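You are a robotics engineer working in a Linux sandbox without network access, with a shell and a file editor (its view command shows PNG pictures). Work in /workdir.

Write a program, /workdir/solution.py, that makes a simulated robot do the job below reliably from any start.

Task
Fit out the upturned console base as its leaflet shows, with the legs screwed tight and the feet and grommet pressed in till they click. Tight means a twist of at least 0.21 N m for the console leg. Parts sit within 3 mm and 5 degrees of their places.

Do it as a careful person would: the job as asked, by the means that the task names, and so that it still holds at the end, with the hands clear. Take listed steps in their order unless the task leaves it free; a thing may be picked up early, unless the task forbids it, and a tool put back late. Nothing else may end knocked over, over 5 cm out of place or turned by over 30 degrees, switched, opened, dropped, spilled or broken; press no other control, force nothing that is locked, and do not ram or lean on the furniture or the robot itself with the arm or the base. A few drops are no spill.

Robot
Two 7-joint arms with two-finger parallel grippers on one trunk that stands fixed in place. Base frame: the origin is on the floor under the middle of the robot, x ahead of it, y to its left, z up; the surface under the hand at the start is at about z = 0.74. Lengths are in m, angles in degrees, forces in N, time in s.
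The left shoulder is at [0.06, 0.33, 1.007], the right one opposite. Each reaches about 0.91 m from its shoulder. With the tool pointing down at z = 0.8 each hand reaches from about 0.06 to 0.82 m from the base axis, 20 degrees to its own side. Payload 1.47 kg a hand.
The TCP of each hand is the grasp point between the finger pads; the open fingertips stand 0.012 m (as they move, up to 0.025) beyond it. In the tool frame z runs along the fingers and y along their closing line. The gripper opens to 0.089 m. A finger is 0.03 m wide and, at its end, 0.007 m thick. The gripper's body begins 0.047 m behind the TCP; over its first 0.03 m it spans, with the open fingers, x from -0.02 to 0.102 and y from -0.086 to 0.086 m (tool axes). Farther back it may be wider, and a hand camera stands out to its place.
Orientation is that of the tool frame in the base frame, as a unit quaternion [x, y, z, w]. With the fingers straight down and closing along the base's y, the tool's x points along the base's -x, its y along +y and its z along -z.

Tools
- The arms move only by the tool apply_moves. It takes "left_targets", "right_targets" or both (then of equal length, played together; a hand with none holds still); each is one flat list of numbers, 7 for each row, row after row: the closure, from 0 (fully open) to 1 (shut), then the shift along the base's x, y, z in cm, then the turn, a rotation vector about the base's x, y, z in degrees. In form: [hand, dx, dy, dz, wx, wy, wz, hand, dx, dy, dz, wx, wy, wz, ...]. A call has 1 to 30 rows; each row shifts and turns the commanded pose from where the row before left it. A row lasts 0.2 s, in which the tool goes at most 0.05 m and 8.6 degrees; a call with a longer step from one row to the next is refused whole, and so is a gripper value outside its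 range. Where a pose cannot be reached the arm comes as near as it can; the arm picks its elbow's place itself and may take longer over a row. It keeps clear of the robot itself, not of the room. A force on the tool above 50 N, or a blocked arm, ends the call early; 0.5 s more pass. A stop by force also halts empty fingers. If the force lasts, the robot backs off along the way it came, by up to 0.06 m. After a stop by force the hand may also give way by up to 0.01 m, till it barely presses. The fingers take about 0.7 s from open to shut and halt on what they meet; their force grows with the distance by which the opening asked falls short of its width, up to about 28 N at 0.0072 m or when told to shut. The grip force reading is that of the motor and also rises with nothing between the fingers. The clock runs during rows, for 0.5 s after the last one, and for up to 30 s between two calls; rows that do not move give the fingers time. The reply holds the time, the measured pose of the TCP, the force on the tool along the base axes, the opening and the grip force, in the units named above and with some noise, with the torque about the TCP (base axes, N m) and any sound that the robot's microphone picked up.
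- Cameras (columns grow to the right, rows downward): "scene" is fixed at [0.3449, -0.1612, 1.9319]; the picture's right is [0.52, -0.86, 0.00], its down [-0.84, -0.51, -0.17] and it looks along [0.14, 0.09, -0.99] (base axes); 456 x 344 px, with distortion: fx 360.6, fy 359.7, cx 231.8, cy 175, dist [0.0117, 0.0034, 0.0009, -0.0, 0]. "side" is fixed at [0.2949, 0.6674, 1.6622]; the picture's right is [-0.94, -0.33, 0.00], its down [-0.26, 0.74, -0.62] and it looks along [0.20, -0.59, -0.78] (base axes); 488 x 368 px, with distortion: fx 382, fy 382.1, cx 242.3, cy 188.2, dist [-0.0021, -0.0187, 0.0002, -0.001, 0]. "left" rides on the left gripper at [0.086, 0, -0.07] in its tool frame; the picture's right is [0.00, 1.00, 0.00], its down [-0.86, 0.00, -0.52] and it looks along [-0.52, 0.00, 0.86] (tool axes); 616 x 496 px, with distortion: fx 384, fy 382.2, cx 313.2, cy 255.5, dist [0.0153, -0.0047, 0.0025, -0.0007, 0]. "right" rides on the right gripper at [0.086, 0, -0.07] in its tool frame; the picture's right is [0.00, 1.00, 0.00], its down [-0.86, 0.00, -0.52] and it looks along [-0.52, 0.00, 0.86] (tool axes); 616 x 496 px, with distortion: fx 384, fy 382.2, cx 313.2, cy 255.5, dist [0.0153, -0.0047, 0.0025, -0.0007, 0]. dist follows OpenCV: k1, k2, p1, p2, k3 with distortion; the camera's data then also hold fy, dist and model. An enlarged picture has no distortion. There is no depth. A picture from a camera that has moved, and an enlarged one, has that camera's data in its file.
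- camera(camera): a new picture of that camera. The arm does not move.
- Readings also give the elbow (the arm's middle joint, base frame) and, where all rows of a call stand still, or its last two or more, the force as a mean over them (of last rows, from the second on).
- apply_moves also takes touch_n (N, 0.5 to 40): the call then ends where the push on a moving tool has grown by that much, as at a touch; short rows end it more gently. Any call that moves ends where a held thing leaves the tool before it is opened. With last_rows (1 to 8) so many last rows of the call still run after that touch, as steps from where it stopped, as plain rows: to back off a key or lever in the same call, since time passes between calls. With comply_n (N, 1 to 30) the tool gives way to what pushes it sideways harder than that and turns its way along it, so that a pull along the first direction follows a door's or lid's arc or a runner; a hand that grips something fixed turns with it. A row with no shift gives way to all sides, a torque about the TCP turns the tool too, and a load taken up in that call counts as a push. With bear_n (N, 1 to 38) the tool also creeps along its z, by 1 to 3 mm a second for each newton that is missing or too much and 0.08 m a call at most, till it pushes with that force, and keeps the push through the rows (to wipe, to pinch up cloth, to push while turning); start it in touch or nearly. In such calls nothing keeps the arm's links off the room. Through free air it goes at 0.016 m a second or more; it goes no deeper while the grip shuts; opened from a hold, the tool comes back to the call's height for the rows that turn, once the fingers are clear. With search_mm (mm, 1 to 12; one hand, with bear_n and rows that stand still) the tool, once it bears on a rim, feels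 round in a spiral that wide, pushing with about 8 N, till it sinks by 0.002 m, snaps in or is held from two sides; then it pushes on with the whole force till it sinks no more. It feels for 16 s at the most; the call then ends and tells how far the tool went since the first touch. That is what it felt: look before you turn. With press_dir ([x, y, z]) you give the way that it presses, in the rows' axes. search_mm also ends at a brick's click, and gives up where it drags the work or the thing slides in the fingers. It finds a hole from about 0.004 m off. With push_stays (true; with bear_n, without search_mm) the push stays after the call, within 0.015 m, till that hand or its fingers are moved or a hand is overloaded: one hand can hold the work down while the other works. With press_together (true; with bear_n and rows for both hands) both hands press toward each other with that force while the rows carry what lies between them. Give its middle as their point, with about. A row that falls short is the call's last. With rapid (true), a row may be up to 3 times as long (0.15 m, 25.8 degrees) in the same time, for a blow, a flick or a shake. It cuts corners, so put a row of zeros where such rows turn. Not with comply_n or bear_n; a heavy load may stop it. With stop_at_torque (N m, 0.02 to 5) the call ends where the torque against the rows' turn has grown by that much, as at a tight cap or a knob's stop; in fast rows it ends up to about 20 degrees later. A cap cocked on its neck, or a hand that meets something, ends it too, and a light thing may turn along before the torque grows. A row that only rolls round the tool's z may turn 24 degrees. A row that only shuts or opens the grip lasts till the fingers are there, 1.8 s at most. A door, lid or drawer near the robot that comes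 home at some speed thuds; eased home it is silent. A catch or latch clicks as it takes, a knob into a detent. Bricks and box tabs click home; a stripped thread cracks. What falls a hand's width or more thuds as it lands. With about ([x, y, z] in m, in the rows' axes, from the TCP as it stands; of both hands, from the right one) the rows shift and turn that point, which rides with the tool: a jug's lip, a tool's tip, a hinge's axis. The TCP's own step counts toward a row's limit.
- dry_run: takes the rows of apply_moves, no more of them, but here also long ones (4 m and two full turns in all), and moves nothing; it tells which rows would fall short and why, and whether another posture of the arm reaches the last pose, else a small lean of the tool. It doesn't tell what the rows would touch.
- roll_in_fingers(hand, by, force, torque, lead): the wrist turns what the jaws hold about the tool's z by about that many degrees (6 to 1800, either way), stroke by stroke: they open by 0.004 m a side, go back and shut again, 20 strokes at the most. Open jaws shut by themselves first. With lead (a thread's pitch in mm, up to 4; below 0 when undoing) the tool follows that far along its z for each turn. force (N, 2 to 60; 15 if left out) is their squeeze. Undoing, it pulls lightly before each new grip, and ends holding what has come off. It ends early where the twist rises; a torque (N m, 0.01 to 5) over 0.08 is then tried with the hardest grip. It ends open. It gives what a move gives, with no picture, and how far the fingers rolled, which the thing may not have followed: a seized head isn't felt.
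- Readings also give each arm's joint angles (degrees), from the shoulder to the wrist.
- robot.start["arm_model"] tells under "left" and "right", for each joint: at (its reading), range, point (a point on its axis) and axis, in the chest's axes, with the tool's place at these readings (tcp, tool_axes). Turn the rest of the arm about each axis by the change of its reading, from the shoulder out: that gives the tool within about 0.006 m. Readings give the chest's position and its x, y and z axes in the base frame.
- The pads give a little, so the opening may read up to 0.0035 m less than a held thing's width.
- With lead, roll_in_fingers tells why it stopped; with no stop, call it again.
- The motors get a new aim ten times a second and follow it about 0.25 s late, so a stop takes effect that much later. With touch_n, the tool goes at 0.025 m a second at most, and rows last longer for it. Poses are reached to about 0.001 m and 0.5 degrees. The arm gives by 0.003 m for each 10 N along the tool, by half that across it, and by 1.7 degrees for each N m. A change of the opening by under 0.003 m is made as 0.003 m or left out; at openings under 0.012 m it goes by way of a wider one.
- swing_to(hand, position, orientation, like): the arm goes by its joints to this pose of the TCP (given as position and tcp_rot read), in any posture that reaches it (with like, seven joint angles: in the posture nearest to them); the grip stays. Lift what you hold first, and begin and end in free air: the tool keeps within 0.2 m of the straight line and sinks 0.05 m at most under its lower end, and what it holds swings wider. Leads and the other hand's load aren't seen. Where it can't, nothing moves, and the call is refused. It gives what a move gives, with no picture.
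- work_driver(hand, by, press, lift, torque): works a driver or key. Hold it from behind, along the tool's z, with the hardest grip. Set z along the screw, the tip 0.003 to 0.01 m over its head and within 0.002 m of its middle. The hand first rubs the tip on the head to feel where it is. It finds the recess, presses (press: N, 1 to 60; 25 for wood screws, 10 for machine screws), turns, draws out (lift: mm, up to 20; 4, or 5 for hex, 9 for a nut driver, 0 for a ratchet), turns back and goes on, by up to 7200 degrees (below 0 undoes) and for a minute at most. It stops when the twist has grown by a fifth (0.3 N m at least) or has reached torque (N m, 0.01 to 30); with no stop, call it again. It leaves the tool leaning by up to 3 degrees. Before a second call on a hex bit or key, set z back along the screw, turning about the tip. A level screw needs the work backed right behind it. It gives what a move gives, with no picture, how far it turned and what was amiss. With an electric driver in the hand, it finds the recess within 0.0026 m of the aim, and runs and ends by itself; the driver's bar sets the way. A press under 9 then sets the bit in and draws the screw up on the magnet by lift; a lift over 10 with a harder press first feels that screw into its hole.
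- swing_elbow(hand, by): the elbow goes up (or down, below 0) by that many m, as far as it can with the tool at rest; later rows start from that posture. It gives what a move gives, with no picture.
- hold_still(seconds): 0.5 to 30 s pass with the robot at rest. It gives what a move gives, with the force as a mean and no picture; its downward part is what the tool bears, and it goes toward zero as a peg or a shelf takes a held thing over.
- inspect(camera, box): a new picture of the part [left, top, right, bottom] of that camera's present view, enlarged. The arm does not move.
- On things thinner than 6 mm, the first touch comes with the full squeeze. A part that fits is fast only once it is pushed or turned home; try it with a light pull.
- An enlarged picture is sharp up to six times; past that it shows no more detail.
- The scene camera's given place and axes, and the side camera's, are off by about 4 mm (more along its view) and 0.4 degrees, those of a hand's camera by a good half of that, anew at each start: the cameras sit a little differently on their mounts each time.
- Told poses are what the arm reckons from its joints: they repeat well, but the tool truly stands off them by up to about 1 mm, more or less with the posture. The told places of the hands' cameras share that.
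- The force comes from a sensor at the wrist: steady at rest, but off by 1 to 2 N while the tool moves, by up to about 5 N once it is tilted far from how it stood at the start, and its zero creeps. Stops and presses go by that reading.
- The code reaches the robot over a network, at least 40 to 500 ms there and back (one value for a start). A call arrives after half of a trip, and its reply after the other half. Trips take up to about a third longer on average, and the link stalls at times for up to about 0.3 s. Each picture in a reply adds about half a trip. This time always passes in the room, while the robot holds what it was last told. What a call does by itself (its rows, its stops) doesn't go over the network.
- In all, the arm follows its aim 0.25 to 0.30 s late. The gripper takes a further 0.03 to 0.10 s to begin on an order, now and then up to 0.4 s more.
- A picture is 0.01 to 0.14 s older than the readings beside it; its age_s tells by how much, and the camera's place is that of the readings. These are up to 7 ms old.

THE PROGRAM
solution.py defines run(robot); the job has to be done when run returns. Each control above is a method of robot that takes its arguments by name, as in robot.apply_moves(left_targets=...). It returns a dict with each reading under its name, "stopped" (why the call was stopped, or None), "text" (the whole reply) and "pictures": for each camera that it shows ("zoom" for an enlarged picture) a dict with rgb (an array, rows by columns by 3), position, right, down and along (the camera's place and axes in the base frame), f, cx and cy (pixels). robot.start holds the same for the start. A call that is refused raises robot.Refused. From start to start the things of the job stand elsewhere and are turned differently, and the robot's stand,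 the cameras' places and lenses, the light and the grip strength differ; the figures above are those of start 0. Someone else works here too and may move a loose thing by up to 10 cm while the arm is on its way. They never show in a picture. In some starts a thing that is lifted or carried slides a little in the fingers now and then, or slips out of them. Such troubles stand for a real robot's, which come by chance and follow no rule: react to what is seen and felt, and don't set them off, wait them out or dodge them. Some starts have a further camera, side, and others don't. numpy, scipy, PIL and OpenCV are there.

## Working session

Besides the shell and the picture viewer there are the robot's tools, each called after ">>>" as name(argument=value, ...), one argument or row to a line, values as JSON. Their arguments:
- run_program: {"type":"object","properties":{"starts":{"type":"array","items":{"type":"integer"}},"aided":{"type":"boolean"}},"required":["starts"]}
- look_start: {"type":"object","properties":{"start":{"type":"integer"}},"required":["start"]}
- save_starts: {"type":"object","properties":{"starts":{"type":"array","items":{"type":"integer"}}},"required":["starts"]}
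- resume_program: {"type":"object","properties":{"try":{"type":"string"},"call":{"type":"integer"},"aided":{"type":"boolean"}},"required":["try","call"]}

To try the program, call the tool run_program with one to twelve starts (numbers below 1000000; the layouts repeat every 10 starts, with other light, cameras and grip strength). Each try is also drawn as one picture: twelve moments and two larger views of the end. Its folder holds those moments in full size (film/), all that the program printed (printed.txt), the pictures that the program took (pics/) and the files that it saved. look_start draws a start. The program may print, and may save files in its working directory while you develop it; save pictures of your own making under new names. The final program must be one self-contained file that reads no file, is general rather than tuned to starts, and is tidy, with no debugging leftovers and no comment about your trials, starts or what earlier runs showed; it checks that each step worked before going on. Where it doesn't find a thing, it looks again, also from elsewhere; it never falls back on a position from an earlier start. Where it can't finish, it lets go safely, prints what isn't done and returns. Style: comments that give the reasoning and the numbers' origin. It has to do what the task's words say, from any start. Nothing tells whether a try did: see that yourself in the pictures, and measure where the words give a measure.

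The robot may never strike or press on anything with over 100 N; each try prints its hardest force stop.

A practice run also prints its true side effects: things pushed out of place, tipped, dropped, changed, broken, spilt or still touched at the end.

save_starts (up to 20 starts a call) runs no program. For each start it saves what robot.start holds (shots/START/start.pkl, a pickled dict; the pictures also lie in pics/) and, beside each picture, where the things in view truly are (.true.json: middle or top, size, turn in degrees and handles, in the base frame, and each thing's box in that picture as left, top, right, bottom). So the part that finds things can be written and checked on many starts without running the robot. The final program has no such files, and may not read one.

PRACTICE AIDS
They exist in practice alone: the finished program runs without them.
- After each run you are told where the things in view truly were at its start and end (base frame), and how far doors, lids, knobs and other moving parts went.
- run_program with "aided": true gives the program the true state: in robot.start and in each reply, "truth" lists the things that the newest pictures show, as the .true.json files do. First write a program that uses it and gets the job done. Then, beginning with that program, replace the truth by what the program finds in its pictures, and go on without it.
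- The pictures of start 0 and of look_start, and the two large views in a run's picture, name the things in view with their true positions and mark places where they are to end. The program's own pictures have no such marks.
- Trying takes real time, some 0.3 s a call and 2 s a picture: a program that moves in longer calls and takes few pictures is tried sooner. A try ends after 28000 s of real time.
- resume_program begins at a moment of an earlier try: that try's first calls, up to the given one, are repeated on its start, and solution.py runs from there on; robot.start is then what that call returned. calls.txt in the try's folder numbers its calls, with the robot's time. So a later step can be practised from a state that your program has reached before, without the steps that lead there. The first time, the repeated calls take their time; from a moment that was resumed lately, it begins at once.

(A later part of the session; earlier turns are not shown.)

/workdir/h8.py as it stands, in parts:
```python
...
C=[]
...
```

>>> run_program(
  starts=[90,91,92,93,94,95,96,97],
)

```text
start 90: the program ran to its end; ended at 2090 s after 1069 calls; force stops 0; side effects: none; picture: runs/035_start90/film.png
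truly, at the start (base frame, m): leg plate middle [0.319, 0.116, 0.751], turned -22.0 degrees; leg plate middle [0.434, -0.078, 0.751], turned -14.0 degrees; leg plate middle [0.742, 0.159, 0.751], turned 166.0 degrees; leg plate middle [0.51, -0.35, 0.755], turned -90.0 degrees; plinth board middle [0.62, 0.416, 0.775], turned 180.0 degrees; plinth board middle [0.62, -0.456, 0.775], turned 0.0 degrees; console leg middle [0.429, -0.002, 0.756], turned -127.0 degrees; glide foot middle [0.764, 0.285, 0.751], turned -63.0 degrees; console leg middle [0.38, -0.454, 0.756], turned 41.0 degrees; glide foot middle [0.414, -0.197, 0.751], turned -173.0 degrees; console leg middle [0.721, 0.056, 0.756], turned -125.0 degrees; glide foot middle [0.325, 0.042, 0.751], turned 126.0 degrees; console leg middle [0.811, -0.275, 0.756], turned -156.0 degrees; glide foot middle [0.324, -0.21, 0.751], turned -179.0 degrees; cable grommet middle [0.743, -0.362, 0.751], turned -119.0 degrees; console base middle [0.585, -0.02, 0.773], turned -90.0 degrees
truly, at the end (base frame, m): leg plate middle [0.54, -0.114, 0.773], turned -91.0 degrees; leg plate middle [0.54, 0.075, 0.773], turned 90.0 degrees; leg plate middle [0.63, 0.075, 0.773], turned 90.0 degrees; leg plate middle [0.63, -0.115, 0.773], turned -90.0 degrees; plinth board middle [0.529, -0.019, 0.801], turned -90.0 degrees; plinth board middle [0.641, -0.02, 0.801], turned 90.0 degrees; console leg middle [0.63, 0.075, 0.814], turned 29.0 degrees; glide foot middle [0.54, 0.075, 0.845], turned -89.0 degrees; console leg middle [0.54, -0.115, 0.814], turned -67.0 degrees; glide foot middle [0.54, -0.115, 0.845], turned -143.0 degrees; console leg middle [0.54, 0.075, 0.814], turned -65.0 degrees; glide foot middle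 [0.63, 0.075, 0.845], turned 155.0 degrees; console leg middle [0.63, -0.115, 0.814], turned -68.0 degrees; glide foot middle [0.63, -0.115, 0.845], turned 174.0 degrees; cable grommet middle [0.585, -0.02, 0.768], turned -109.0 degrees
near left plate: the fingers did not close squarely on the plate
far right leg: the leg slipped out of the right hand
near left leg: the fingers met something on their way to the leg
The console base is fitted out.

start 91: the program ran to its end; ended at 1684 s after 917 calls; force stops 0; side effects: none; picture: runs/035_start91/film.png
truly, at the start (base frame, m): leg plate middle [0.348, 0.201, 0.751], turned 55.0 degrees; leg plate middle [0.762, -0.243, 0.751], turned 132.0 degrees; leg plate middle [0.408, -0.114, 0.751], turned 36.0 degrees; leg plate middle [0.877, -0.39, 0.751], turned 136.0 degrees; plinth board middle [0.62, 0.316, 0.775], turned 180.0 degrees; plinth board middle [0.62, -0.556, 0.775], turned 0.0 degrees; console leg middle [0.613, 0.249, 0.768], turned -172.0 degrees; glide foot middle [0.391, 0.086, 0.751], turned 155.0 degrees; console leg middle [0.768, -0.14, 0.756], turned 117.0 degrees; glide foot middle [0.38, -0.247, 0.751], turned -48.0 degrees; console leg middle [0.44, 0.009, 0.756], turned -82.0 degrees; glide foot middle [0.735, 0.096, 0.751], turned -85.0 degrees; console leg middle [0.611, -0.408, 0.768], turned -26.0 degrees; glide foot middle [0.452, -0.398, 0.751], turned -142.0 degrees; cable grommet middle [0.745, -0.38, 0.754], turned -90.0 degrees; console base middle [0.585, -0.12, 0.773], turned -90.0 degrees
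truly, at the end (base frame, m): leg plate middle [0.63, -0.025, 0.773], turned 90.0 degrees; leg plate middle [0.54, -0.214, 0.773], turned 91.0 degrees; leg plate middle [0.63, -0.215, 0.773], turned 89.0 degrees; leg plate middle [0.54, -0.025, 0.773], turned 90.0 degrees; plinth board middle [0.528, -0.12, 0.801], turned -90.0 degrees; plinth board middle [0.642, -0.12, 0.801], turned 90.0 degrees; console leg middle [0.54, -0.215, 0.814], turned -78.0 degrees; glide foot middle [0.54, -0.215, 0.845], turned 109.0 degrees; console leg middle [0.63, -0.215, 0.814], turned 170.0 degrees; glide foot middle [0.63, -0.215, 0.845], turned -74.0 degrees; console leg middle [0.54, -0.025, 0.814], turned -124.0 degrees; glide foot middle [0.63, -0.025, 0.845], turned -168.0 degrees; console leg middle [0.63, -0.025, 0.814], turned -126.0 degrees; glide foot middle [0.54, -0.025, 0.845], turned -104.0 degrees; cable grommet middle [0.585, -0.12, 0.768], turned -39.0 degrees; console base middle [0.585, -0.12, 0.773], turned -90.0 degrees
far right leg: the leg is no longer where it was
The console base is fitted out.

start 92: the program ran to its end; ended at 1752 s after 1006 calls; force stops 0; side effects: none; picture: runs/035_start92/film.png
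truly, at the start (base frame, m): leg plate middle [0.371, 0.295, 0.751], turned -149.0 degrees; leg plate middle [0.404, -0.231, 0.751], turned 87.0 degrees; leg plate middle [0.719, 0.205, 0.753], turned -178.0 degrees; leg plate middle [0.442, -0.467, 0.75], turned 19.0 degrees; plinth board middle [0.62, 0.316, 0.775], turned 180.0 degrees; plinth board middle [0.62, -0.556, 0.775], turned 0.0 degrees; console leg middle [0.786, 0.109, 0.756], turned 9.0 degrees; glide foot middle [0.397, -0.064, 0.751], turned -2.0 degrees; console leg middle [0.745, -0.482, 0.756], turned 16.0 degrees; glide foot middle [0.763, -0.161, 0.751], turned 2.0 degrees; console leg middle [0.719, 0.048, 0.756], turned 71.0 degrees; glide foot middle [0.358, 0.16, 0.751], turned -49.0 degrees; console leg middle [0.618, -0.369, 0.768], turned -153.0 degrees; glide foot middle [0.587, -0.45, 0.753], turned -90.0 degrees; cable grommet middle [0.772, -0.308, 0.751], turned -33.0 degrees; console base middle [0.585, -0.12, 0.773], turned -90.0 degrees
truly, at the end (base frame, m): leg plate middle [0.63, -0.025, 0.773], turned -90.0 degrees; leg plate middle [0.63, -0.215, 0.773], turned 90.0 degrees; leg plate middle [0.54, -0.025, 0.773], turned 90.0 degrees; leg plate middle [0.539, -0.214, 0.773], turned 90.0 degrees; plinth board middle [0.529, -0.121, 0.801], turned -90.0 degrees; plinth board middle [0.641, -0.121, 0.801], turned 89.0 degrees; console leg middle [0.54, -0.215, 0.814], turned -45.0 degrees; glide foot middle [0.54, -0.215, 0.845], turned -58.0 degrees; console leg middle [0.63, -0.025, 0.814], turned -120.0 degrees; glide foot middle [0.54, -0.025, 0.845], turned 91.0 degrees; console leg middle [0.54, -0.025, 0.814], turned -122.0 degrees; glide foot middle [0.63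, -0.025, 0.845], turned -50.0 degrees; console leg middle [0.63, -0.215, 0.814], turned 51.0 degrees; glide foot middle [0.63, -0.215, 0.845], turned -69.0 degrees; cable grommet middle [0.585, -0.12, 0.768], turned -96.0 degrees; console base middle [0.585, -0.12, 0.773], turned -90.0 degrees
near right leg: the leg slipped out of the left hand
near left foot: the foot slipped out of the right hand
The console base is fitted out.

start 93: the program ran to its end; ended at 1708 s after 901 calls; force stops 0; side effects: none; picture: runs/035_start93/film.png
truly, at the start (base frame, m): leg plate middle [0.351, 0.117, 0.751], turned 32.0 degrees; leg plate middle [0.455, -0.205, 0.751], turned 31.0 degrees; leg plate middle [0.403, 0.248, 0.751], turned -150.0 degrees; leg plate middle [0.51, -0.35, 0.755], turned -90.0 degrees; plinth board middle [0.62, 0.416, 0.775], turned 180.0 degrees; plinth board middle [0.62, -0.456, 0.775], turned 0.0 degrees; console leg middle [0.76, 0.251, 0.756], turned -166.0 degrees; glide foot middle [0.587, 0.21, 0.753], turned -90.0 degrees; console leg middle [0.415, -0.332, 0.756], turned 81.0 degrees; glide foot middle [0.371, 0.009, 0.751], turned -48.0 degrees; console leg middle [0.661, 0.263, 0.768], turned -119.0 degrees; glide foot middle [0.745, 0.164, 0.751], turned 116.0 degrees; console leg middle [0.736, -0.198, 0.756], turned 128.0 degrees; glide foot middle [0.805, -0.353, 0.751], turned 42.0 degrees; cable grommet middle [0.774, -0.079, 0.751], turned 125.0 degrees; console base middle [0.585, -0.02, 0.773], turned -90.0 degrees
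truly, at the end (base frame, m): leg plate middle [0.629, 0.076, 0.773], turned 90.0 degrees; leg plate middle [0.539, 0.075, 0.773], turned -90.0 degrees; leg plate middle [0.54, -0.115, 0.773], turned -90.0 degrees; leg plate middle [0.63, -0.114, 0.773], turned -90.0 degrees; plinth board middle [0.528, -0.02, 0.801], turned -90.0 degrees; plinth board middle [0.641, -0.019, 0.801], turned 90.0 degrees; console leg middle [0.63, 0.075, 0.814], turned -75.0 degrees; glide foot middle [0.54, 0.075, 0.845], turned -109.0 degrees; console leg middle [0.63, -0.115, 0.814], turned -37.0 degrees; glide foot middle [0.54, -0.115, 0.845], turned -60.0 degrees; console leg middle [0.54, -0.115, 0.814], turned 28.0 degrees; glide foot middle [0.63, 0.075, 0.845], turned 98.0 degrees; console leg middle [0.54, 0.075, 0.814], turned -125.0 degrees; glide foot middle [0.63, -0.115, 0.845], turned -113.0 degrees; cable grommet middle [0.585, -0.02, 0.768], turned 6.0 degrees
grommet: the grommet is no longer where it was
The console base is fitted out.

start 94: the program ran to its end; ended at 1618 s after 939 calls; force stops 0; side effects: none; picture: runs/035_start94/film.png
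truly, at the start (base frame, m): leg plate middle [0.453, 0.181, 0.75], turned 98.0 degrees; leg plate middle [0.349, -0.338, 0.751], turned 2.0 degrees; leg plate middle [0.458, 0.302, 0.752], turned 63.0 degrees; leg plate middle [0.51, -0.35, 0.755], turned -90.0 degrees; plinth board middle [0.62, 0.416, 0.775], turned 180.0 degrees; plinth board middle [0.62, -0.456, 0.775], turned 0.0 degrees; console leg middle [0.605, 0.231, 0.768], turned -9.0 degrees; glide foot middle [0.405, 0.028, 0.751], turned -12.0 degrees; console leg middle [0.431, -0.243, 0.756], turned -108.0 degrees; glide foot middle [0.406, -0.097, 0.751], turned -170.0 degrees; console leg middle [0.661, 0.245, 0.768], turned 80.0 degrees; glide foot middle [0.749, 0.068, 0.751], turned 127.0 degrees; console leg middle [0.622, -0.199, 0.768], turned -84.0 degrees; glide foot middle [0.803, -0.339, 0.751], turned -4.0 degrees; cable grommet middle [0.74, -0.06, 0.751], turned -72.0 degrees; console base middle [0.585, -0.02, 0.773], turned -90.0 degrees
truly, at the end (base frame, m): leg plate middle [0.63, 0.074, 0.773], turned 90.0 degrees; leg plate middle [0.54, -0.115, 0.773], turned 90.0 degrees; leg plate middle [0.54, 0.075, 0.773], turned 90.0 degrees; leg plate middle [0.63, -0.116, 0.773], turned -89.0 degrees; plinth board middle [0.528, -0.02, 0.801], turned -90.0 degrees; plinth board middle [0.642, -0.02, 0.801], turned 90.0 degrees; console leg middle [0.54, 0.075, 0.814], turned -45.0 degrees; glide foot middle [0.63, 0.075, 0.845], turned -174.0 degrees; console leg middle [0.54, -0.115, 0.814], turned -20.0 degrees; glide foot middle [0.54, -0.115, 0.845], turned 157.0 degrees; console leg middle [0.63, 0.075, 0.814], turned -32.0 degrees; glide foot middle [0.63, -0.115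, 0.845], turned -131.0 degrees; glide foot middle [0.54, 0.075, 0.845], turned 71.0 degrees; cable grommet middle [0.585, -0.02, 0.768], turned -62.0 degrees
far left foot: the foot is no longer where it was
The console base is fitted out.

start 95: the program ran to its end; ended at 2623 s after 1387 calls; force stops 0; side effects: none; picture: runs/035_start95/film.png
truly, at the start (base frame, m): leg plate middle [0.418, -0.073, 0.751], turned 98.0 degrees; leg plate middle [0.324, -0.187, 0.751], turned 146.0 degrees; leg plate middle [0.346, 0.217, 0.751], turned 98.0 degrees; leg plate middle [0.456, -0.214, 0.751], turned 94.0 degrees; plinth board middle [0.62, 0.416, 0.775], turned 180.0 degrees; plinth board middle [0.62, -0.456, 0.775], turned 0.0 degrees; console leg middle [0.763, 0.255, 0.756], turned -110.0 degrees; glide foot middle [0.587, 0.21, 0.753], turned -90.0 degrees; console leg middle [0.567, -0.313, 0.768], turned -156.0 degrees; glide foot middle [0.397, 0.014, 0.751], turned -70.0 degrees; console leg middle [0.781, 0.144, 0.756], turned 90.0 degrees; glide foot middle [0.417, 0.267, 0.751], turned -66.0 degrees; console leg middle [0.833, -0.299, 0.756], turned 138.0 degrees; glide foot middle [0.814, -0.409, 0.751], turned -154.0 degrees; cable grommet middle [0.731, -0.15, 0.751], turned -66.0 degrees; console base middle [0.585, -0.02, 0.773], turned -90.0 degrees
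truly, at the end (base frame, m): leg plate middle [0.63, -0.114, 0.773], turned 91.0 degrees; leg plate middle [0.54, 0.075, 0.773], turned 90.0 degrees; leg plate middle [0.54, -0.115, 0.773], turned 90.0 degrees; leg plate middle [0.63, 0.075, 0.773], turned 90.0 degrees; plinth board middle [0.529, -0.02, 0.801], turned -90.0 degrees; plinth board middle [0.641, -0.019, 0.801], turned 90.0 degrees; console leg middle [0.63, 0.075, 0.814], turned 157.0 degrees; glide foot middle [0.63, 0.075, 0.845], turned -107.0 degrees; console leg middle [0.54, -0.115, 0.814], turned 58.0 degrees; glide foot middle [0.63, -0.115, 0.845], turned -144.0 degrees; console leg middle [0.54, 0.075, 0.814], turned 142.0 degrees; glide foot middle [0.54, -0.115, 0.845], turned -113.0 degrees; console leg middle [0.63, -0.115, 0.814], turned -47.0 degrees; glide foot middle [0.54, 0.075, 0.845], turned -98.0 degrees; cable grommet middle [0.585, -0.02, 0.768], turned -36.0 degrees
far right plate: the plate slipped out of the right hand
far right leg: the leg is no longer where it was
near right leg: there is no free spot for the leg
far left leg: the leg slipped out of the left hand
far right foot: the foot slipped out of the right hand
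The console base is fitted out.

start 96: the program ran to its end; ended at 1836 s after 987 calls; force stops 0; side effects: none; picture: runs/035_start96/film.png
truly, at the start (base frame, m): leg plate middle [0.447, 0.238, 0.751], turned 38.0 degrees; leg plate middle [0.819, -0.308, 0.751], turned 180.0 degrees; leg plate middle [0.756, 0.227, 0.751], turned 149.0 degrees; leg plate middle [0.51, -0.3, 0.755], turned -90.0 degrees; plinth board middle [0.526, 0.457, 0.771], turned 6.0 degrees; plinth board middle [0.62, -0.406, 0.775], turned 0.0 degrees; console leg middle [0.433, 0.061, 0.756], turned -19.0 degrees; glide foot middle [0.369, 0.223, 0.751], turned -161.0 degrees; console leg middle [0.514, -0.183, 0.768], turned -173.0 degrees; glide foot middle [0.412, -0.163, 0.751], turned -112.0 degrees; console leg middle [0.569, 0.231, 0.768], turned -95.0 degrees; glide foot middle [0.735, 0.317, 0.751], turned -177.0 degrees; console leg middle [0.63, -0.213, 0.768], turned -145.0 degrees; glide foot middle [0.342, -0.303, 0.751], turned 23.0 degrees; cable grommet middle [0.743, -0.179, 0.752], turned -139.0 degrees; console base middle [0.585, 0.03, 0.773], turned -90.0 degrees
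truly, at the end (base frame, m): leg plate middle [0.63, 0.124, 0.773], turned -90.0 degrees; leg plate middle [0.54, 0.125, 0.773], turned -90.0 degrees; leg plate middle [0.54, -0.065, 0.773], turned 90.0 degrees; leg plate middle [0.63, -0.065, 0.773], turned -90.0 degrees; plinth board middle [0.642, 0.029, 0.801], turned 90.0 degrees; plinth board middle [0.528, 0.029, 0.801], turned -90.0 degrees; console leg middle [0.54, -0.065, 0.814], turned 15.0 degrees; glide foot middle [0.54, -0.065, 0.845], turned 174.0 degrees; console leg middle [0.54, 0.125, 0.814], turned -126.0 degrees; glide foot middle [0.54, 0.125, 0.845], turned -71.0 degrees; console leg middle [0.63, -0.065, 0.814], turned 37.0 degrees; glide foot middle [0.63, 0.125, 0.845], turned 151.0 degrees; console leg middle [0.63, 0.125, 0.814], turned -108.0 degrees; glide foot middle [0.63, -0.065, 0.845], turned 41.0 degrees; cable grommet middle [0.585, 0.03, 0.768], turned -157.0 degrees
near left plate: the plate slipped out of the right hand
near right foot: the foot is no longer where it was
The console base is fitted out.

start 97: the program ran to its end; ended at 1565 s after 827 calls; force stops 0; side effects: none; picture: runs/035_start97/film.png
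truly, at the start (base frame, m): leg plate middle [0.436, 0.303, 0.751], turned -43.0 degrees; leg plate middle [0.51, -0.25, 0.755], turned -90.0 degrees; leg plate middle [0.44, 0.034, 0.751], turned 125.0 degrees; leg plate middle [0.417, -0.196, 0.751], turned 40.0 degrees; plinth board middle [0.62, 0.416, 0.775], turned 180.0 degrees; plinth board middle [0.62, -0.456, 0.775], turned 0.0 degrees; console leg middle [0.527, 0.233, 0.768], turned 152.0 degrees; glide foot middle [0.555, 0.156, 0.753], turned 94.0 degrees; console leg middle [0.427, -0.334, 0.756], turned 153.0 degrees; glide foot middle [0.783, -0.378, 0.751], turned -145.0 degrees; console leg middle [0.73, 0.316, 0.756], turned 2.0 degrees; glide foot middle [0.587, 0.31, 0.753], turned -90.0 degrees; console leg middle [0.623, -0.266, 0.768], turned 120.0 degrees; glide foot middle [0.84, -0.268, 0.751], turned 12.0 degrees; cable grommet middle [0.756, 0.127, 0.751], turned 36.0 degrees; console base middle [0.585, -0.02, 0.773], turned -90.0 degrees
truly, at the end (base frame, m): leg plate middle [0.54, -0.114, 0.773], turned -90.0 degrees; leg plate middle [0.63, 0.075, 0.773], turned -90.0 degrees; leg plate middle [0.54, 0.075, 0.773], turned 90.0 degrees; leg plate middle [0.63, -0.115, 0.773], turned -90.0 degrees; plinth board middle [0.528, -0.02, 0.801], turned -90.0 degrees; plinth board middle [0.641, -0.02, 0.801], turned 90.0 degrees; console leg middle [0.63, 0.075, 0.814], turned 16.0 degrees; glide foot middle [0.63, 0.075, 0.845], turned -20.0 degrees; console leg middle [0.54, -0.115, 0.814], turned -138.0 degrees; glide foot middle [0.63, -0.115, 0.845], turned 56.0 degrees; console leg middle [0.54, 0.075, 0.814], turned 26.0 degrees; glide foot middle [0.54, -0.115, 0.845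], turned -129.0 degrees; console leg middle [0.63, -0.115, 0.814], turned 57.0 degrees; glide foot middle [0.54, 0.075, 0.845], turned 52.0 degrees; cable grommet middle [0.585, -0.02, 0.768], turned 7.0 degrees
The console base is fitted out.
```

View /workdir/runs/035_start94/film.png

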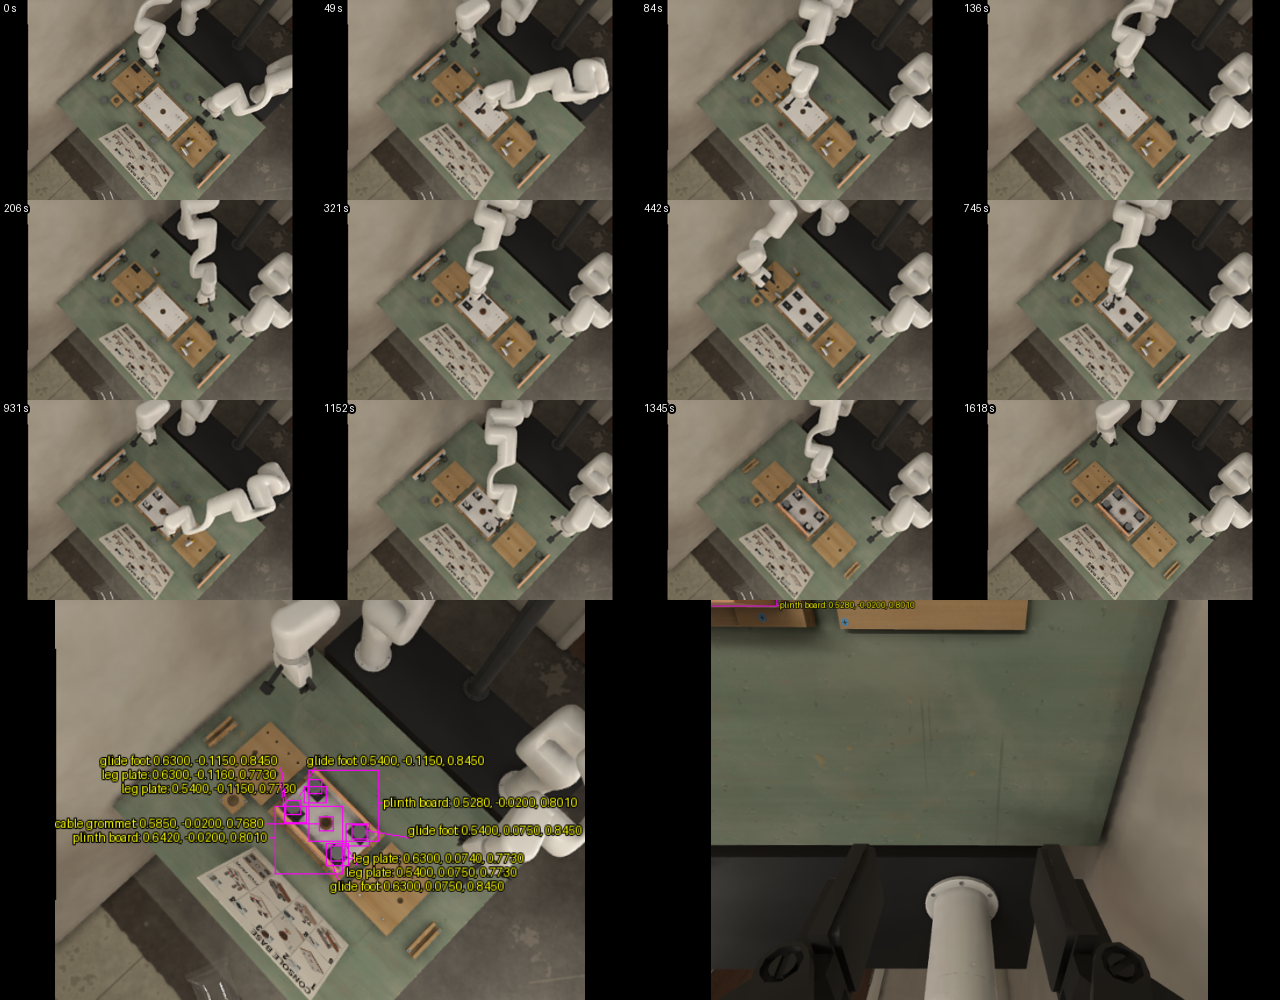

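```bash
cd /workdir && awk '{c=$4; if(c=="camera")printf "C"; else if(c=="inspect")printf "i"; else if(c=="roll_in_fingers")printf "R(%s)",$1; else if(c=="swing_to")printf "."}' runs/035_start95/calls.txt; echo; ls runs/035_start95/pics | wc -l; ls runs/035_start95/pics | grep -c zoom.png
```

```text
....C.C.C.C.C.C..C.C.C.C.C..C.C.C.C.C.C..C.C.C.C.C.C.iii.ii.iii...i..C.C.C.C.C.C..C.C.C.C.C.C.iii.ii..iii.ii..iii.iii.iii.i.iii.ii..ii..ii..C.C.C.C.C.C..C.C.C.C.C.C.iii...i.iii.iR(578)R(579)i..iii..ii.C.C.C.C.C.C..C.C.C.C.C.C.iii...i.iii.iR(737)R(738)i..iii..i.iii...ii.C.C.C.C.C.C..C.C.C.C.C.C..iii..i.iii.iR(923)R(924)i.iii..i..i.iR(975)R(976)i....iii.ii..iii..ii..iii..ii..C.C.C.C.C.C..C.C.C.C.C.C..C.C.C.C.C.C.C.C.C.C.C.C.iii..ii..iii.ii.iii.ii..iii...iiii.ii.
448
125
```

>>> run_program(
  starts=[98,99,100,101,102,103,104,108,109],
)

```text
start 98: the program ran to its end; ended at 1793 s after 853 calls; force stops 0; side effects: none; picture: runs/036_start98/film.png
truly, at the start (base frame, m): leg plate middle [0.32, 0.134, 0.751], turned 73.0 degrees; leg plate middle [0.752, -0.038, 0.751], turned 65.0 degrees; leg plate middle [0.747, 0.183, 0.751], turned -178.0 degrees; leg plate middle [0.393, -0.151, 0.751], turned -163.0 degrees; plinth board middle [0.725, 0.397, 0.771], turned -164.0 degrees; plinth board middle [0.686, -0.46, 0.771], turned -173.0 degrees; console leg middle [0.64, 0.252, 0.768], turned 93.0 degrees; glide foot middle [0.394, -0.002, 0.751], turned -58.0 degrees; console leg middle [0.513, -0.33, 0.768], turned 120.0 degrees; glide foot middle [0.424, -0.485, 0.751], turned -108.0 degrees; console leg middle [0.534, 0.262, 0.768], turned 129.0 degrees; glide foot middle [0.819, 0.245, 0.751], turned -177.0 degrees; console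 leg middle [0.562, -0.278, 0.768], turned 171.0 degrees; glide foot middle [0.338, -0.277, 0.751], turned -25.0 degrees; cable grommet middle [0.796, -0.356, 0.751], turned 57.0 degrees; console base middle [0.585, -0.02, 0.773], turned -90.0 degrees
truly, at the end (base frame, m): leg plate middle [0.539, -0.115, 0.773], turned 91.0 degrees; leg plate middle [0.539, 0.075, 0.773], turned -90.0 degrees; leg plate middle [0.629, 0.075, 0.773], turned 90.0 degrees; leg plate middle [0.629, -0.115, 0.773], turned -91.0 degrees; plinth board middle [0.528, -0.02, 0.801], turned -90.0 degrees; plinth board middle [0.641, -0.019, 0.801], turned 90.0 degrees; console leg middle [0.54, 0.075, 0.814], turned 50.0 degrees; glide foot middle [0.539, -0.115, 0.845], turned -83.0 degrees; console leg middle [0.539, -0.115, 0.814], turned -37.0 degrees; glide foot middle [0.63, 0.075, 0.845], turned -137.0 degrees; console leg middle [0.63, 0.075, 0.814], turned -90.0 degrees; glide foot middle [0.54, 0.075, 0.845], turned -79.0 degrees; console leg middle [0.629, -0.115, 0.814], turned 124.0 degrees; glide foot middle [0.629, -0.115, 0.845], turned -6.0 degrees; cable grommet middle [0.585, -0.02, 0.768], turned 143.0 degrees
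The console base is fitted out.

start 99: the program ran to its end; ended at 1725 s after 830 calls; force stops 0; side effects: none; picture: runs/036_start99/film.png
truly, at the start (base frame, m): leg plate middle [0.338, 0.053, 0.751], turned -32.0 degrees; leg plate middle [0.366, -0.367, 0.751], turned -54.0 degrees; leg plate middle [0.74, 0.101, 0.751], turned 70.0 degrees; leg plate middle [0.755, -0.19, 0.751], turned 10.0 degrees; plinth board middle [0.62, 0.416, 0.775], turned 180.0 degrees; plinth board middle [0.62, -0.456, 0.775], turned 0.0 degrees; console leg middle [0.744, -0.009, 0.756], turned -51.0 degrees; glide foot middle [0.761, 0.265, 0.751], turned 0.0 degrees; console leg middle [0.574, -0.268, 0.768], turned -49.0 degrees; glide foot middle [0.335, -0.184, 0.751], turned 42.0 degrees; console leg middle [0.577, 0.275, 0.768], turned 36.0 degrees; glide foot middle [0.387, 0.186, 0.751], turned -50.0 degrees; console leg middle [0.413, -0.196, 0.756], turned -76.0 degrees; glide foot middle [0.385, -0.037, 0.751], turned -67.0 degrees; cable grommet middle [0.814, -0.299, 0.751], turned 11.0 degrees; console base middle [0.585, -0.02, 0.773], turned -90.0 degrees
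truly, at the end (base frame, m): leg plate middle [0.541, -0.115, 0.773], turned -90.0 degrees; leg plate middle [0.63, -0.115, 0.773], turned -89.0 degrees; leg plate middle [0.54, 0.075, 0.773], turned -90.0 degrees; leg plate middle [0.63, 0.075, 0.773], turned 90.0 degrees; plinth board middle [0.529, -0.02, 0.801], turned -90.0 degrees; plinth board middle [0.642, -0.021, 0.801], turned 90.0 degrees; console leg middle [0.54, 0.075, 0.814], turned 156.0 degrees; glide foot middle [0.54, 0.075, 0.845], turned -57.0 degrees; console leg middle [0.54, -0.115, 0.814], turned 78.0 degrees; glide foot middle [0.63, -0.115, 0.845], turned 29.0 degrees; console leg middle [0.63, -0.115, 0.814], turned 25.0 degrees; glide foot middle [0.54, -0.115, 0.845], turned -73.0 degrees; console leg middle [0.63, 0.075, 0.814], turned -56.0 degrees; glide foot middle [0.63, 0.075, 0.845], turned -46.0 degrees; cable grommet middle [0.585, -0.02, 0.768], turned -112.0 degrees
The console base is fitted out.

start 100: the program ran to its end; ended at 1620 s after 861 calls; force stops 0; side effects: none; picture: runs/036_start100/film.png
truly, at the start (base frame, m): leg plate middle [0.319, 0.116, 0.751], turned -22.0 degrees; leg plate middle [0.434, -0.078, 0.751], turned -14.0 degrees; leg plate middle [0.742, 0.159, 0.751], turned 166.0 degrees; leg plate middle [0.51, -0.35, 0.755], turned -90.0 degrees; plinth board middle [0.62, 0.416, 0.775], turned 180.0 degrees; plinth board middle [0.62, -0.456, 0.775], turned 0.0 degrees; console leg middle [0.429, -0.002, 0.756], turned -127.0 degrees; glide foot middle [0.764, 0.285, 0.751], turned -63.0 degrees; console leg middle [0.38, -0.454, 0.756], turned 41.0 degrees; glide foot middle [0.414, -0.197, 0.751], turned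 -173.0 degrees; console leg middle [0.721, 0.056, 0.756], turned -125.0 degrees; glide foot middle [0.325, 0.042, 0.751], turned 126.0 degrees; console leg middle [0.811, -0.274, 0.756], turned -156.0 degrees; glide foot middle [0.324, -0.21, 0.751], turned -179.0 degrees; cable grommet middle [0.743, -0.361, 0.751], turned -119.0 degrees; console base middle [0.585, -0.02, 0.773], turned -90.0 degrees
truly, at the end (base frame, m): leg plate middle [0.54, -0.115, 0.773], turned -90.0 degrees; leg plate middle [0.63, 0.075, 0.773], turned 90.0 degrees; leg plate middle [0.54, 0.075, 0.773], turned 90.0 degrees; leg plate middle [0.63, -0.114, 0.773], turned -90.0 degrees; plinth board middle [0.529, -0.02, 0.801], turned -90.0 degrees; plinth board middle [0.642, -0.019, 0.801], turned 90.0 degrees; console leg middle [0.54, -0.115, 0.814], turned 10.0 degrees; glide foot middle [0.54, 0.075, 0.845], turned -85.0 degrees; console leg middle [0.63, 0.075, 0.814], turned -115.0 degrees; glide foot middle [0.54, -0.115, 0.845], turned -149.0 degrees; console leg middle [0.54, 0.075, 0.814], turned 89.0 degrees; glide foot middle [0.63, 0.075, 0.845], turned 109.0 degrees; console leg middle [0.63, -0.115, 0.814], turned -53.0 degrees; glide foot middle [0.63, -0.115, 0.845], turned 174.0 degrees; cable grommet middle [0.585, -0.02, 0.768], turned -65.0 degrees
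near left leg: the leg slipped out of the right hand
The console base is fitted out.

start 101: the program ran to its end; ended at 3475 s after 2137 calls; force stops 0; side effects: pl foot0 on the floor; picture: runs/036_start101/film.png
truly, at the start (base frame, m): leg plate middle [0.348, 0.201, 0.751], turned 55.0 degrees; leg plate middle [0.762, -0.243, 0.751], turned 132.0 degrees; leg plate middle [0.408, -0.114, 0.751], turned 36.0 degrees; leg plate middle [0.877, -0.39, 0.751], turned 136.0 degrees; plinth board middle [0.62, 0.316, 0.775], turned 180.0 degrees; plinth board middle [0.62, -0.556, 0.775], turned 0.0 degrees; console leg middle [0.613, 0.249, 0.768], turned -172.0 degrees; glide foot middle [0.391, 0.086, 0.751], turned 155.0 degrees; console leg middle [0.768, -0.14, 0.756], turned 117.0 degrees; glide foot middle [0.38, -0.247, 0.751], turned -48.0 degrees; console leg middle [0.44, 0.009, 0.756], turned -82.0 degrees; glide foot middle [0.735, 0.096, 0.751], turned -85.0 degrees; console leg middle [0.611, -0.408, 0.768], turned -26.0 degrees; glide foot middle [0.452, -0.398, 0.751], turned -142.0 degrees; cable grommet middle [0.745, -0.38, 0.754], turned -90.0 degrees; console base middle [0.585, -0.12, 0.773], turned -90.0 degrees
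truly, at the end (base frame, m): 
far right leg: the fingers met something on their way to the leg
far right leg: the leg slipped out of the right hand
near left leg: the leg slipped out of the left hand
near left foot: no foot is to be seen
near left foot: no foot is to be seen
near left foot: no foot is to be seen
near left foot: no foot is to be seen
near left foot: no foot is to be seen
near left foot: no foot is to be seen
near left foot: no foot is to be seen
near left foot: no foot is to be seen
Not done: near left foot

start 102: the program ran to its end; ended at 1670 s after 910 calls; force stops 0; side effects: none; picture: runs/036_start102/film.png
truly, at the start (base frame, m): leg plate middle [0.371, 0.295, 0.751], turned -149.0 degrees; leg plate middle [0.404, -0.231, 0.751], turned 87.0 degrees; leg plate middle [0.719, 0.205, 0.753], turned -178.0 degrees; leg plate middle [0.442, -0.467, 0.75], turned 19.0 degrees; plinth board middle [0.62, 0.316, 0.775], turned 180.0 degrees; plinth board middle [0.62, -0.556, 0.775], turned 0.0 degrees; console leg middle [0.786, 0.109, 0.756], turned 9.0 degrees; glide foot middle [0.397, -0.064, 0.751], turned -2.0 degrees; console leg middle [0.745, -0.482, 0.756], turned 16.0 degrees; glide foot middle [0.763, -0.161, 0.751], turned 2.0 degrees; console leg middle [0.719, 0.048, 0.756], turned 71.0 degrees; glide foot middle [0.358, 0.16, 0.751], turned -49.0 degrees; console leg middle [0.618, -0.369, 0.768], turned -153.0 degrees; glide foot middle [0.587, -0.45, 0.753], turned -90.0 degrees; cable grommet middle [0.772, -0.308, 0.751], turned -33.0 degrees; console base middle [0.585, -0.12, 0.773], turned -90.0 degrees
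truly, at the end (base frame, m): leg plate middle [0.629, -0.025, 0.773], turned 90.0 degrees; leg plate middle [0.63, -0.215, 0.773], turned 89.0 degrees; leg plate middle [0.539, -0.025, 0.773], turned 90.0 degrees; leg plate middle [0.54, -0.215, 0.773], turned -90.0 degrees; plinth board middle [0.528, -0.119, 0.801], turned -90.0 degrees; plinth board middle [0.641, -0.121, 0.801], turned 90.0 degrees; console leg middle [0.539, -0.215, 0.814], turned -73.0 degrees; glide foot middle [0.629, -0.215, 0.845], turned -43.0 degrees; console leg middle [0.63, -0.025, 0.814], turned -123.0 degrees; glide foot middle [0.54, -0.025, 0.845], turned -98.0 degrees; console leg middle [0.54, -0.025, 0.814], turned 9.0 degrees; glide foot middle [0.63, -0.025, 0.845], turned -43.0 degrees; console leg middle [0.629, -0.215, 0.814], turned 62.0 degrees; glide foot middle [0.539, -0.215, 0.845], turned -69.0 degrees; cable grommet middle [0.585, -0.12, 0.768], turned 88.0 degrees; console base middle [0.585, -0.12, 0.773], turned -90.0 degrees
near left leg: the leg is no longer where it was
The console base is fitted out.

start 103: the program ran to its end; ended at 1645 s after 910 calls; force stops 0; side effects: none; picture: runs/036_start103/film.png
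truly, at the start (base frame, m): leg plate middle [0.351, 0.117, 0.751], turned 32.0 degrees; leg plate middle [0.454, -0.205, 0.751], turned 31.0 degrees; leg plate middle [0.403, 0.248, 0.751], turned -150.0 degrees; leg plate middle [0.51, -0.35, 0.755], turned -90.0 degrees; plinth board middle [0.62, 0.416, 0.775], turned 180.0 degrees; plinth board middle [0.62, -0.456, 0.775], turned 0.0 degrees; console leg middle [0.76, 0.251, 0.756], turned -166.0 degrees; glide foot middle [0.587, 0.21, 0.753], turned -90.0 degrees; console leg middle [0.415, -0.332, 0.756], turned 80.0 degrees; glide foot middle [0.371, 0.009, 0.751], turned -48.0 degrees; console leg middle [0.661, 0.262, 0.768], turned -119.0 degrees; glide foot middle [0.746, 0.163, 0.751], turned 116.0 degrees; console leg middle [0.736, -0.199, 0.756], turned 128.0 degrees; glide foot middle [0.805, -0.353, 0.751], turned 42.0 degrees; cable grommet middle [0.774, -0.079, 0.751], turned 125.0 degrees; console base middle [0.585, -0.02, 0.773], turned -90.0 degrees
truly, at the end (base frame, m): leg plate middle [0.63, 0.075, 0.773], turned 90.0 degrees; leg plate middle [0.54, 0.075, 0.773], turned -90.0 degrees; leg plate middle [0.54, -0.115, 0.773], turned -90.0 degrees; leg plate middle [0.63, -0.115, 0.773], turned -90.0 degrees; plinth board middle [0.529, -0.02, 0.801], turned -90.0 degrees; plinth board middle [0.642, -0.019, 0.801], turned 90.0 degrees; console leg middle [0.63, 0.075, 0.814], turned -73.0 degrees; glide foot middle [0.63, 0.075, 0.845], turned -112.0 degrees; console leg middle [0.63, -0.115, 0.814], turned 60.0 degrees; glide foot middle [0.63, -0.115, 0.845], turned -131.0 degrees; console leg middle [0.54, -0.115, 0.814], turned 25.0 degrees; glide foot middle [0.54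, -0.115, 0.845], turned 56.0 degrees; console leg middle [0.54, 0.075, 0.814], turned -123.0 degrees; glide foot middle [0.54, 0.075, 0.845], turned 97.0 degrees; cable grommet middle [0.585, -0.02, 0.768], turned 24.0 degrees
near right leg: the leg is no longer where it was
The console base is fitted out.

start 104: the program ran to its end; ended at 1726 s after 936 calls; force stops 0; side effects: none; picture: runs/036_start104/film.png
truly, at the start (base frame, m): leg plate middle [0.453, 0.181, 0.75], turned 98.0 degrees; leg plate middle [0.348, -0.338, 0.751], turned 2.0 degrees; leg plate middle [0.458, 0.302, 0.752], turned 63.0 degrees; leg plate middle [0.51, -0.35, 0.755], turned -90.0 degrees; plinth board middle [0.62, 0.416, 0.775], turned 180.0 degrees; plinth board middle [0.62, -0.456, 0.775], turned 0.0 degrees; console leg middle [0.605, 0.231, 0.768], turned -9.0 degrees; glide foot middle [0.405, 0.028, 0.751], turned -12.0 degrees; console leg middle [0.431, -0.243, 0.756], turned -108.0 degrees; glide foot middle [0.405, -0.097, 0.751], turned -170.0 degrees; console leg middle [0.661, 0.245, 0.768], turned 80.0 degrees; glide foot middle [0.749, 0.068, 0.751], turned 127.0 degrees; console leg middle [0.622, -0.199, 0.768], turned -84.0 degrees; glide foot middle [0.803, -0.339, 0.751], turned -4.0 degrees; cable grommet middle [0.74, -0.06, 0.751], turned -72.0 degrees; console base middle [0.585, -0.02, 0.773], turned -90.0 degrees
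truly, at the end (base frame, m): leg plate middle [0.63, 0.075, 0.773], turned 90.0 degrees; leg plate middle [0.54, -0.115, 0.773], turned 90.0 degrees; leg plate middle [0.54, 0.075, 0.773], turned 90.0 degrees; leg plate middle [0.63, -0.115, 0.773], turned -89.0 degrees; plinth board middle [0.528, -0.02, 0.801], turned -90.0 degrees; plinth board middle [0.642, -0.02, 0.801], turned 90.0 degrees; console leg middle [0.54, 0.075, 0.814], turned -44.0 degrees; glide foot middle [0.63, 0.075, 0.845], turned -120.0 degrees; console leg middle [0.54, -0.115, 0.814], turned 95.0 degrees; glide foot middle [0.54, -0.115, 0.845], turned -157.0 degrees; console leg middle [0.63, 0.075, 0.814], turned -31.0 degrees; glide foot middle [0.63, -0.115, 0.845], turned -74.0 degrees; console leg middle [0.63, -0.115, 0.814], turned -50.0 degrees; glide foot middle [0.54, 0.075, 0.845], turned 61.0 degrees; cable grommet middle [0.585, -0.02, 0.768], turned -55.0 degrees
The console base is fitted out.

start 108: the program ran to its end; ended at 1575 s after 835 calls; force stops 0; side effects: none; picture: runs/036_start108/film.png
truly, at the start (base frame, m): leg plate middle [0.32, 0.134, 0.751], turned 73.0 degrees; leg plate middle [0.752, -0.038, 0.751], turned 65.0 degrees; leg plate middle [0.747, 0.183, 0.751], turned -178.0 degrees; leg plate middle [0.393, -0.151, 0.751], turned -163.0 degrees; plinth board middle [0.725, 0.397, 0.771], turned -164.0 degrees; plinth board middle [0.686, -0.46, 0.771], turned -173.0 degrees; console leg middle [0.639, 0.253, 0.768], turned 93.0 degrees; glide foot middle [0.394, -0.002, 0.751], turned -58.0 degrees; console leg middle [0.514, -0.33, 0.768], turned 120.0 degrees; glide foot middle [0.425, -0.485, 0.751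], turned -108.0 degrees; console leg middle [0.534, 0.262, 0.768], turned 129.0 degrees; glide foot middle [0.819, 0.245, 0.751], turned -177.0 degrees; console leg middle [0.562, -0.277, 0.768], turned 171.0 degrees; glide foot middle [0.338, -0.277, 0.751], turned -25.0 degrees; cable grommet middle [0.796, -0.356, 0.751], turned 57.0 degrees; console base middle [0.585, -0.02, 0.773], turned -90.0 degrees
truly, at the end (base frame, m): leg plate middle [0.54, -0.115, 0.773], turned 90.0 degrees; leg plate middle [0.54, 0.075, 0.773], turned -90.0 degrees; leg plate middle [0.629, 0.075, 0.773], turned 90.0 degrees; leg plate middle [0.63, -0.115, 0.773], turned -90.0 degrees; plinth board middle [0.529, -0.02, 0.801], turned -90.0 degrees; plinth board middle [0.641, -0.019, 0.801], turned 90.0 degrees; console leg middle [0.54, 0.075, 0.814], turned 50.0 degrees; glide foot middle [0.63, 0.075, 0.845], turned -30.0 degrees; console leg middle [0.54, -0.115, 0.814], turned 71.0 degrees; glide foot middle [0.54, -0.115, 0.845], turned -142.0 degrees; console leg middle [0.63, 0.075, 0.814], turned 34.0 degrees; glide foot middle [0.54, 0.075, 0.845], turned -63.0 degrees; console leg middle [0.63, -0.115, 0.814], turned 107.0 degrees; glide foot middle [0.63, -0.115, 0.845], turned -24.0 degrees; cable grommet middle [0.585, -0.02, 0.768], turned 154.0 degrees
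The console base is fitted out.

start 109: the program ran to its end; ended at 2833 s after 1433 calls; force stops 0; side effects: none; picture: runs/036_start109/film.png
truly, at the start (base frame, m): leg plate middle [0.338, 0.053, 0.751], turned -32.0 degrees; leg plate middle [0.366, -0.367, 0.751], turned -54.0 degrees; leg plate middle [0.74, 0.102, 0.751], turned 70.0 degrees; leg plate middle [0.755, -0.19, 0.751], turned 10.0 degrees; plinth board middle [0.62, 0.416, 0.775], turned 180.0 degrees; plinth board middle [0.62, -0.456, 0.775], turned 0.0 degrees; console leg middle [0.744, -0.009, 0.756], turned -51.0 degrees; glide foot middle [0.761, 0.266, 0.751], turned 0.0 degrees; console leg middle [0.574, -0.268, 0.768], turned -49.0 degrees; glide foot middle [0.335, -0.184, 0.751], turned 42.0 degrees; console leg middle [0.577, 0.275, 0.768], turned 36.0 degrees; glide foot middle [0.387, 0.186, 0.751], turned -50.0 degrees; console leg middle [0.413, -0.196, 0.756], turned -76.0 degrees; glide foot middle [0.385, -0.037, 0.751], turned -67.0 degrees; cable grommet middle [0.814, -0.299, 0.751], turned 11.0 degrees; console base middle [0.585, -0.02, 0.773], turned -90.0 degrees
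truly, at the end (base frame, m): leg plate middle [0.54, -0.115, 0.773], turned -90.0 degrees; leg plate middle [0.63, -0.114, 0.773], turned -90.0 degrees; leg plate middle [0.629, 0.076, 0.773], turned -90.0 degrees; leg plate middle [0.54, 0.075, 0.773], turned 90.0 degrees; plinth board middle [0.529, -0.02, 0.801], turned -90.0 degrees; plinth board middle [0.641, -0.02, 0.8], turned 90.0 degrees; console leg middle [0.63, 0.075, 0.814], turned 154.0 degrees; glide foot middle [0.54, 0.075, 0.845], turned -58.0 degrees; console leg middle [0.63, -0.115, 0.814], turned 78.0 degrees; glide foot middle [0.63, 0.075, 0.845], turned 87.0 degrees; console leg middle [0.54, -0.115, 0.814], turned -8.0 degrees; glide foot middle [0.54, -0.115, 0.845], turned -78.0 degrees; console leg middle [0.54, 0.075, 0.814], turned 36.0 degrees; glide foot middle [0.63, -0.115, 0.845], turned -98.0 degrees; cable grommet middle [0.585, -0.02, 0.768], turned -117.0 degrees
far left plate: the plate is no longer where it was
far left leg: the leg slipped out of the right hand
far left leg: the leg slipped out of the right hand
far left leg: the leg slipped out of the right hand
far left leg: the leg slipped out of the right hand
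far plinth: the plinth slipped out of the right hand
The console base is fitted out.
```

```bash
cd /workdir && cat > seq.sh <<'E'
awk '{c=$4; if(c=="camera"){if(!cc)printf "C(%s)",$1; cc=1} else if(c=="inspect"){printf "i";if(cc)printf "(%s)",$1;cc=0} else if(c=="roll_in_fingers")printf "R(%s)",$1; else if(c=="swing_to"&&!cc)printf "."}' $1/calls.txt; echo
E
bash seq.sh runs/036_start101; bash seq.sh runs/036_start109; ls runs/036_start101/pics | grep png | sed -n '1,12p' | tr '\n' ' '; ls runs/036_start101/film; cat runs/036_start101/pics/$(ls runs/036_start101/pics | grep zoom.json | head -1)
```

```text
....C(15)i(150)ii.ii.iii.ii.iii.ii..iii.ii..iii..i..iii.ii.ii..ii..C(362)i(427)i.ii..ii..C(465)i(533)ii.i..i.iR(575)R(576)i.iii...i..iii.iR(635)R(636)i.iii..i..i.iR(687)R(688)i..iii..i..i...ii.C(751)i(885)ii.i..i..iR(928)R(929)i..iii..i..iii.ii..iii..ii..iii.ii.iii.ii.iii..ii..ii.C(1156)i(1291)i.C(1299)i(1433)i.C(1441)i(1575)i.C(1583)i(1717)i.C(1725)i(1859)i.C(1867)i(2001)i.C(2009)
....C(15)i(150)ii.i..iii.ii..iii.ii..iii.iii..ii..i.C(304)i(372)ii.i..iii.ii.iii.i.iii.ii.iii..i.iii.iR(534)R(535)i..iii..i.iii.iR(594)R(595)i..ii..ii.C(633)i(698)i..ii.C(724)i(789)ii..ii.C(817)i(882)ii..i..iii...ii.C(939)i(1004)ii.i..i.iR(1045)R(1046)i..ii.iii.i..i.iR(1111)R(1112)i..ii..i.C(1148)i(1213)ii.ii..iii..ii..iii.ii..iii.ii..iii.ii..iii..ii.
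000_left.png 000_right.png 000_scene.png 000_side.png 018_left.png 025_left.png 031_left.png 037_left.png 043_left.png 049_left.png 065_right.png 071_right.png 00_0s.png
01_72s.png
02_126s.png
03_263s.png
04_507s.png
05_825s.png
06_1066s.png
07_1497s.png
08_2101s.png
09_2735s.png
10_3049s.png
11_3475s.png
{"position": [0.7713, 0.0864, 0.9491], "right": [-0.2942, -0.9558, -0.0001], "down": [-0.918, 0.2825, 0.2782], "along": [-0.2659, 0.0819, -0.9605], "f": 1160.5, "cx": 308.3, "cy": 361.2, "age_s": 0.048}
```

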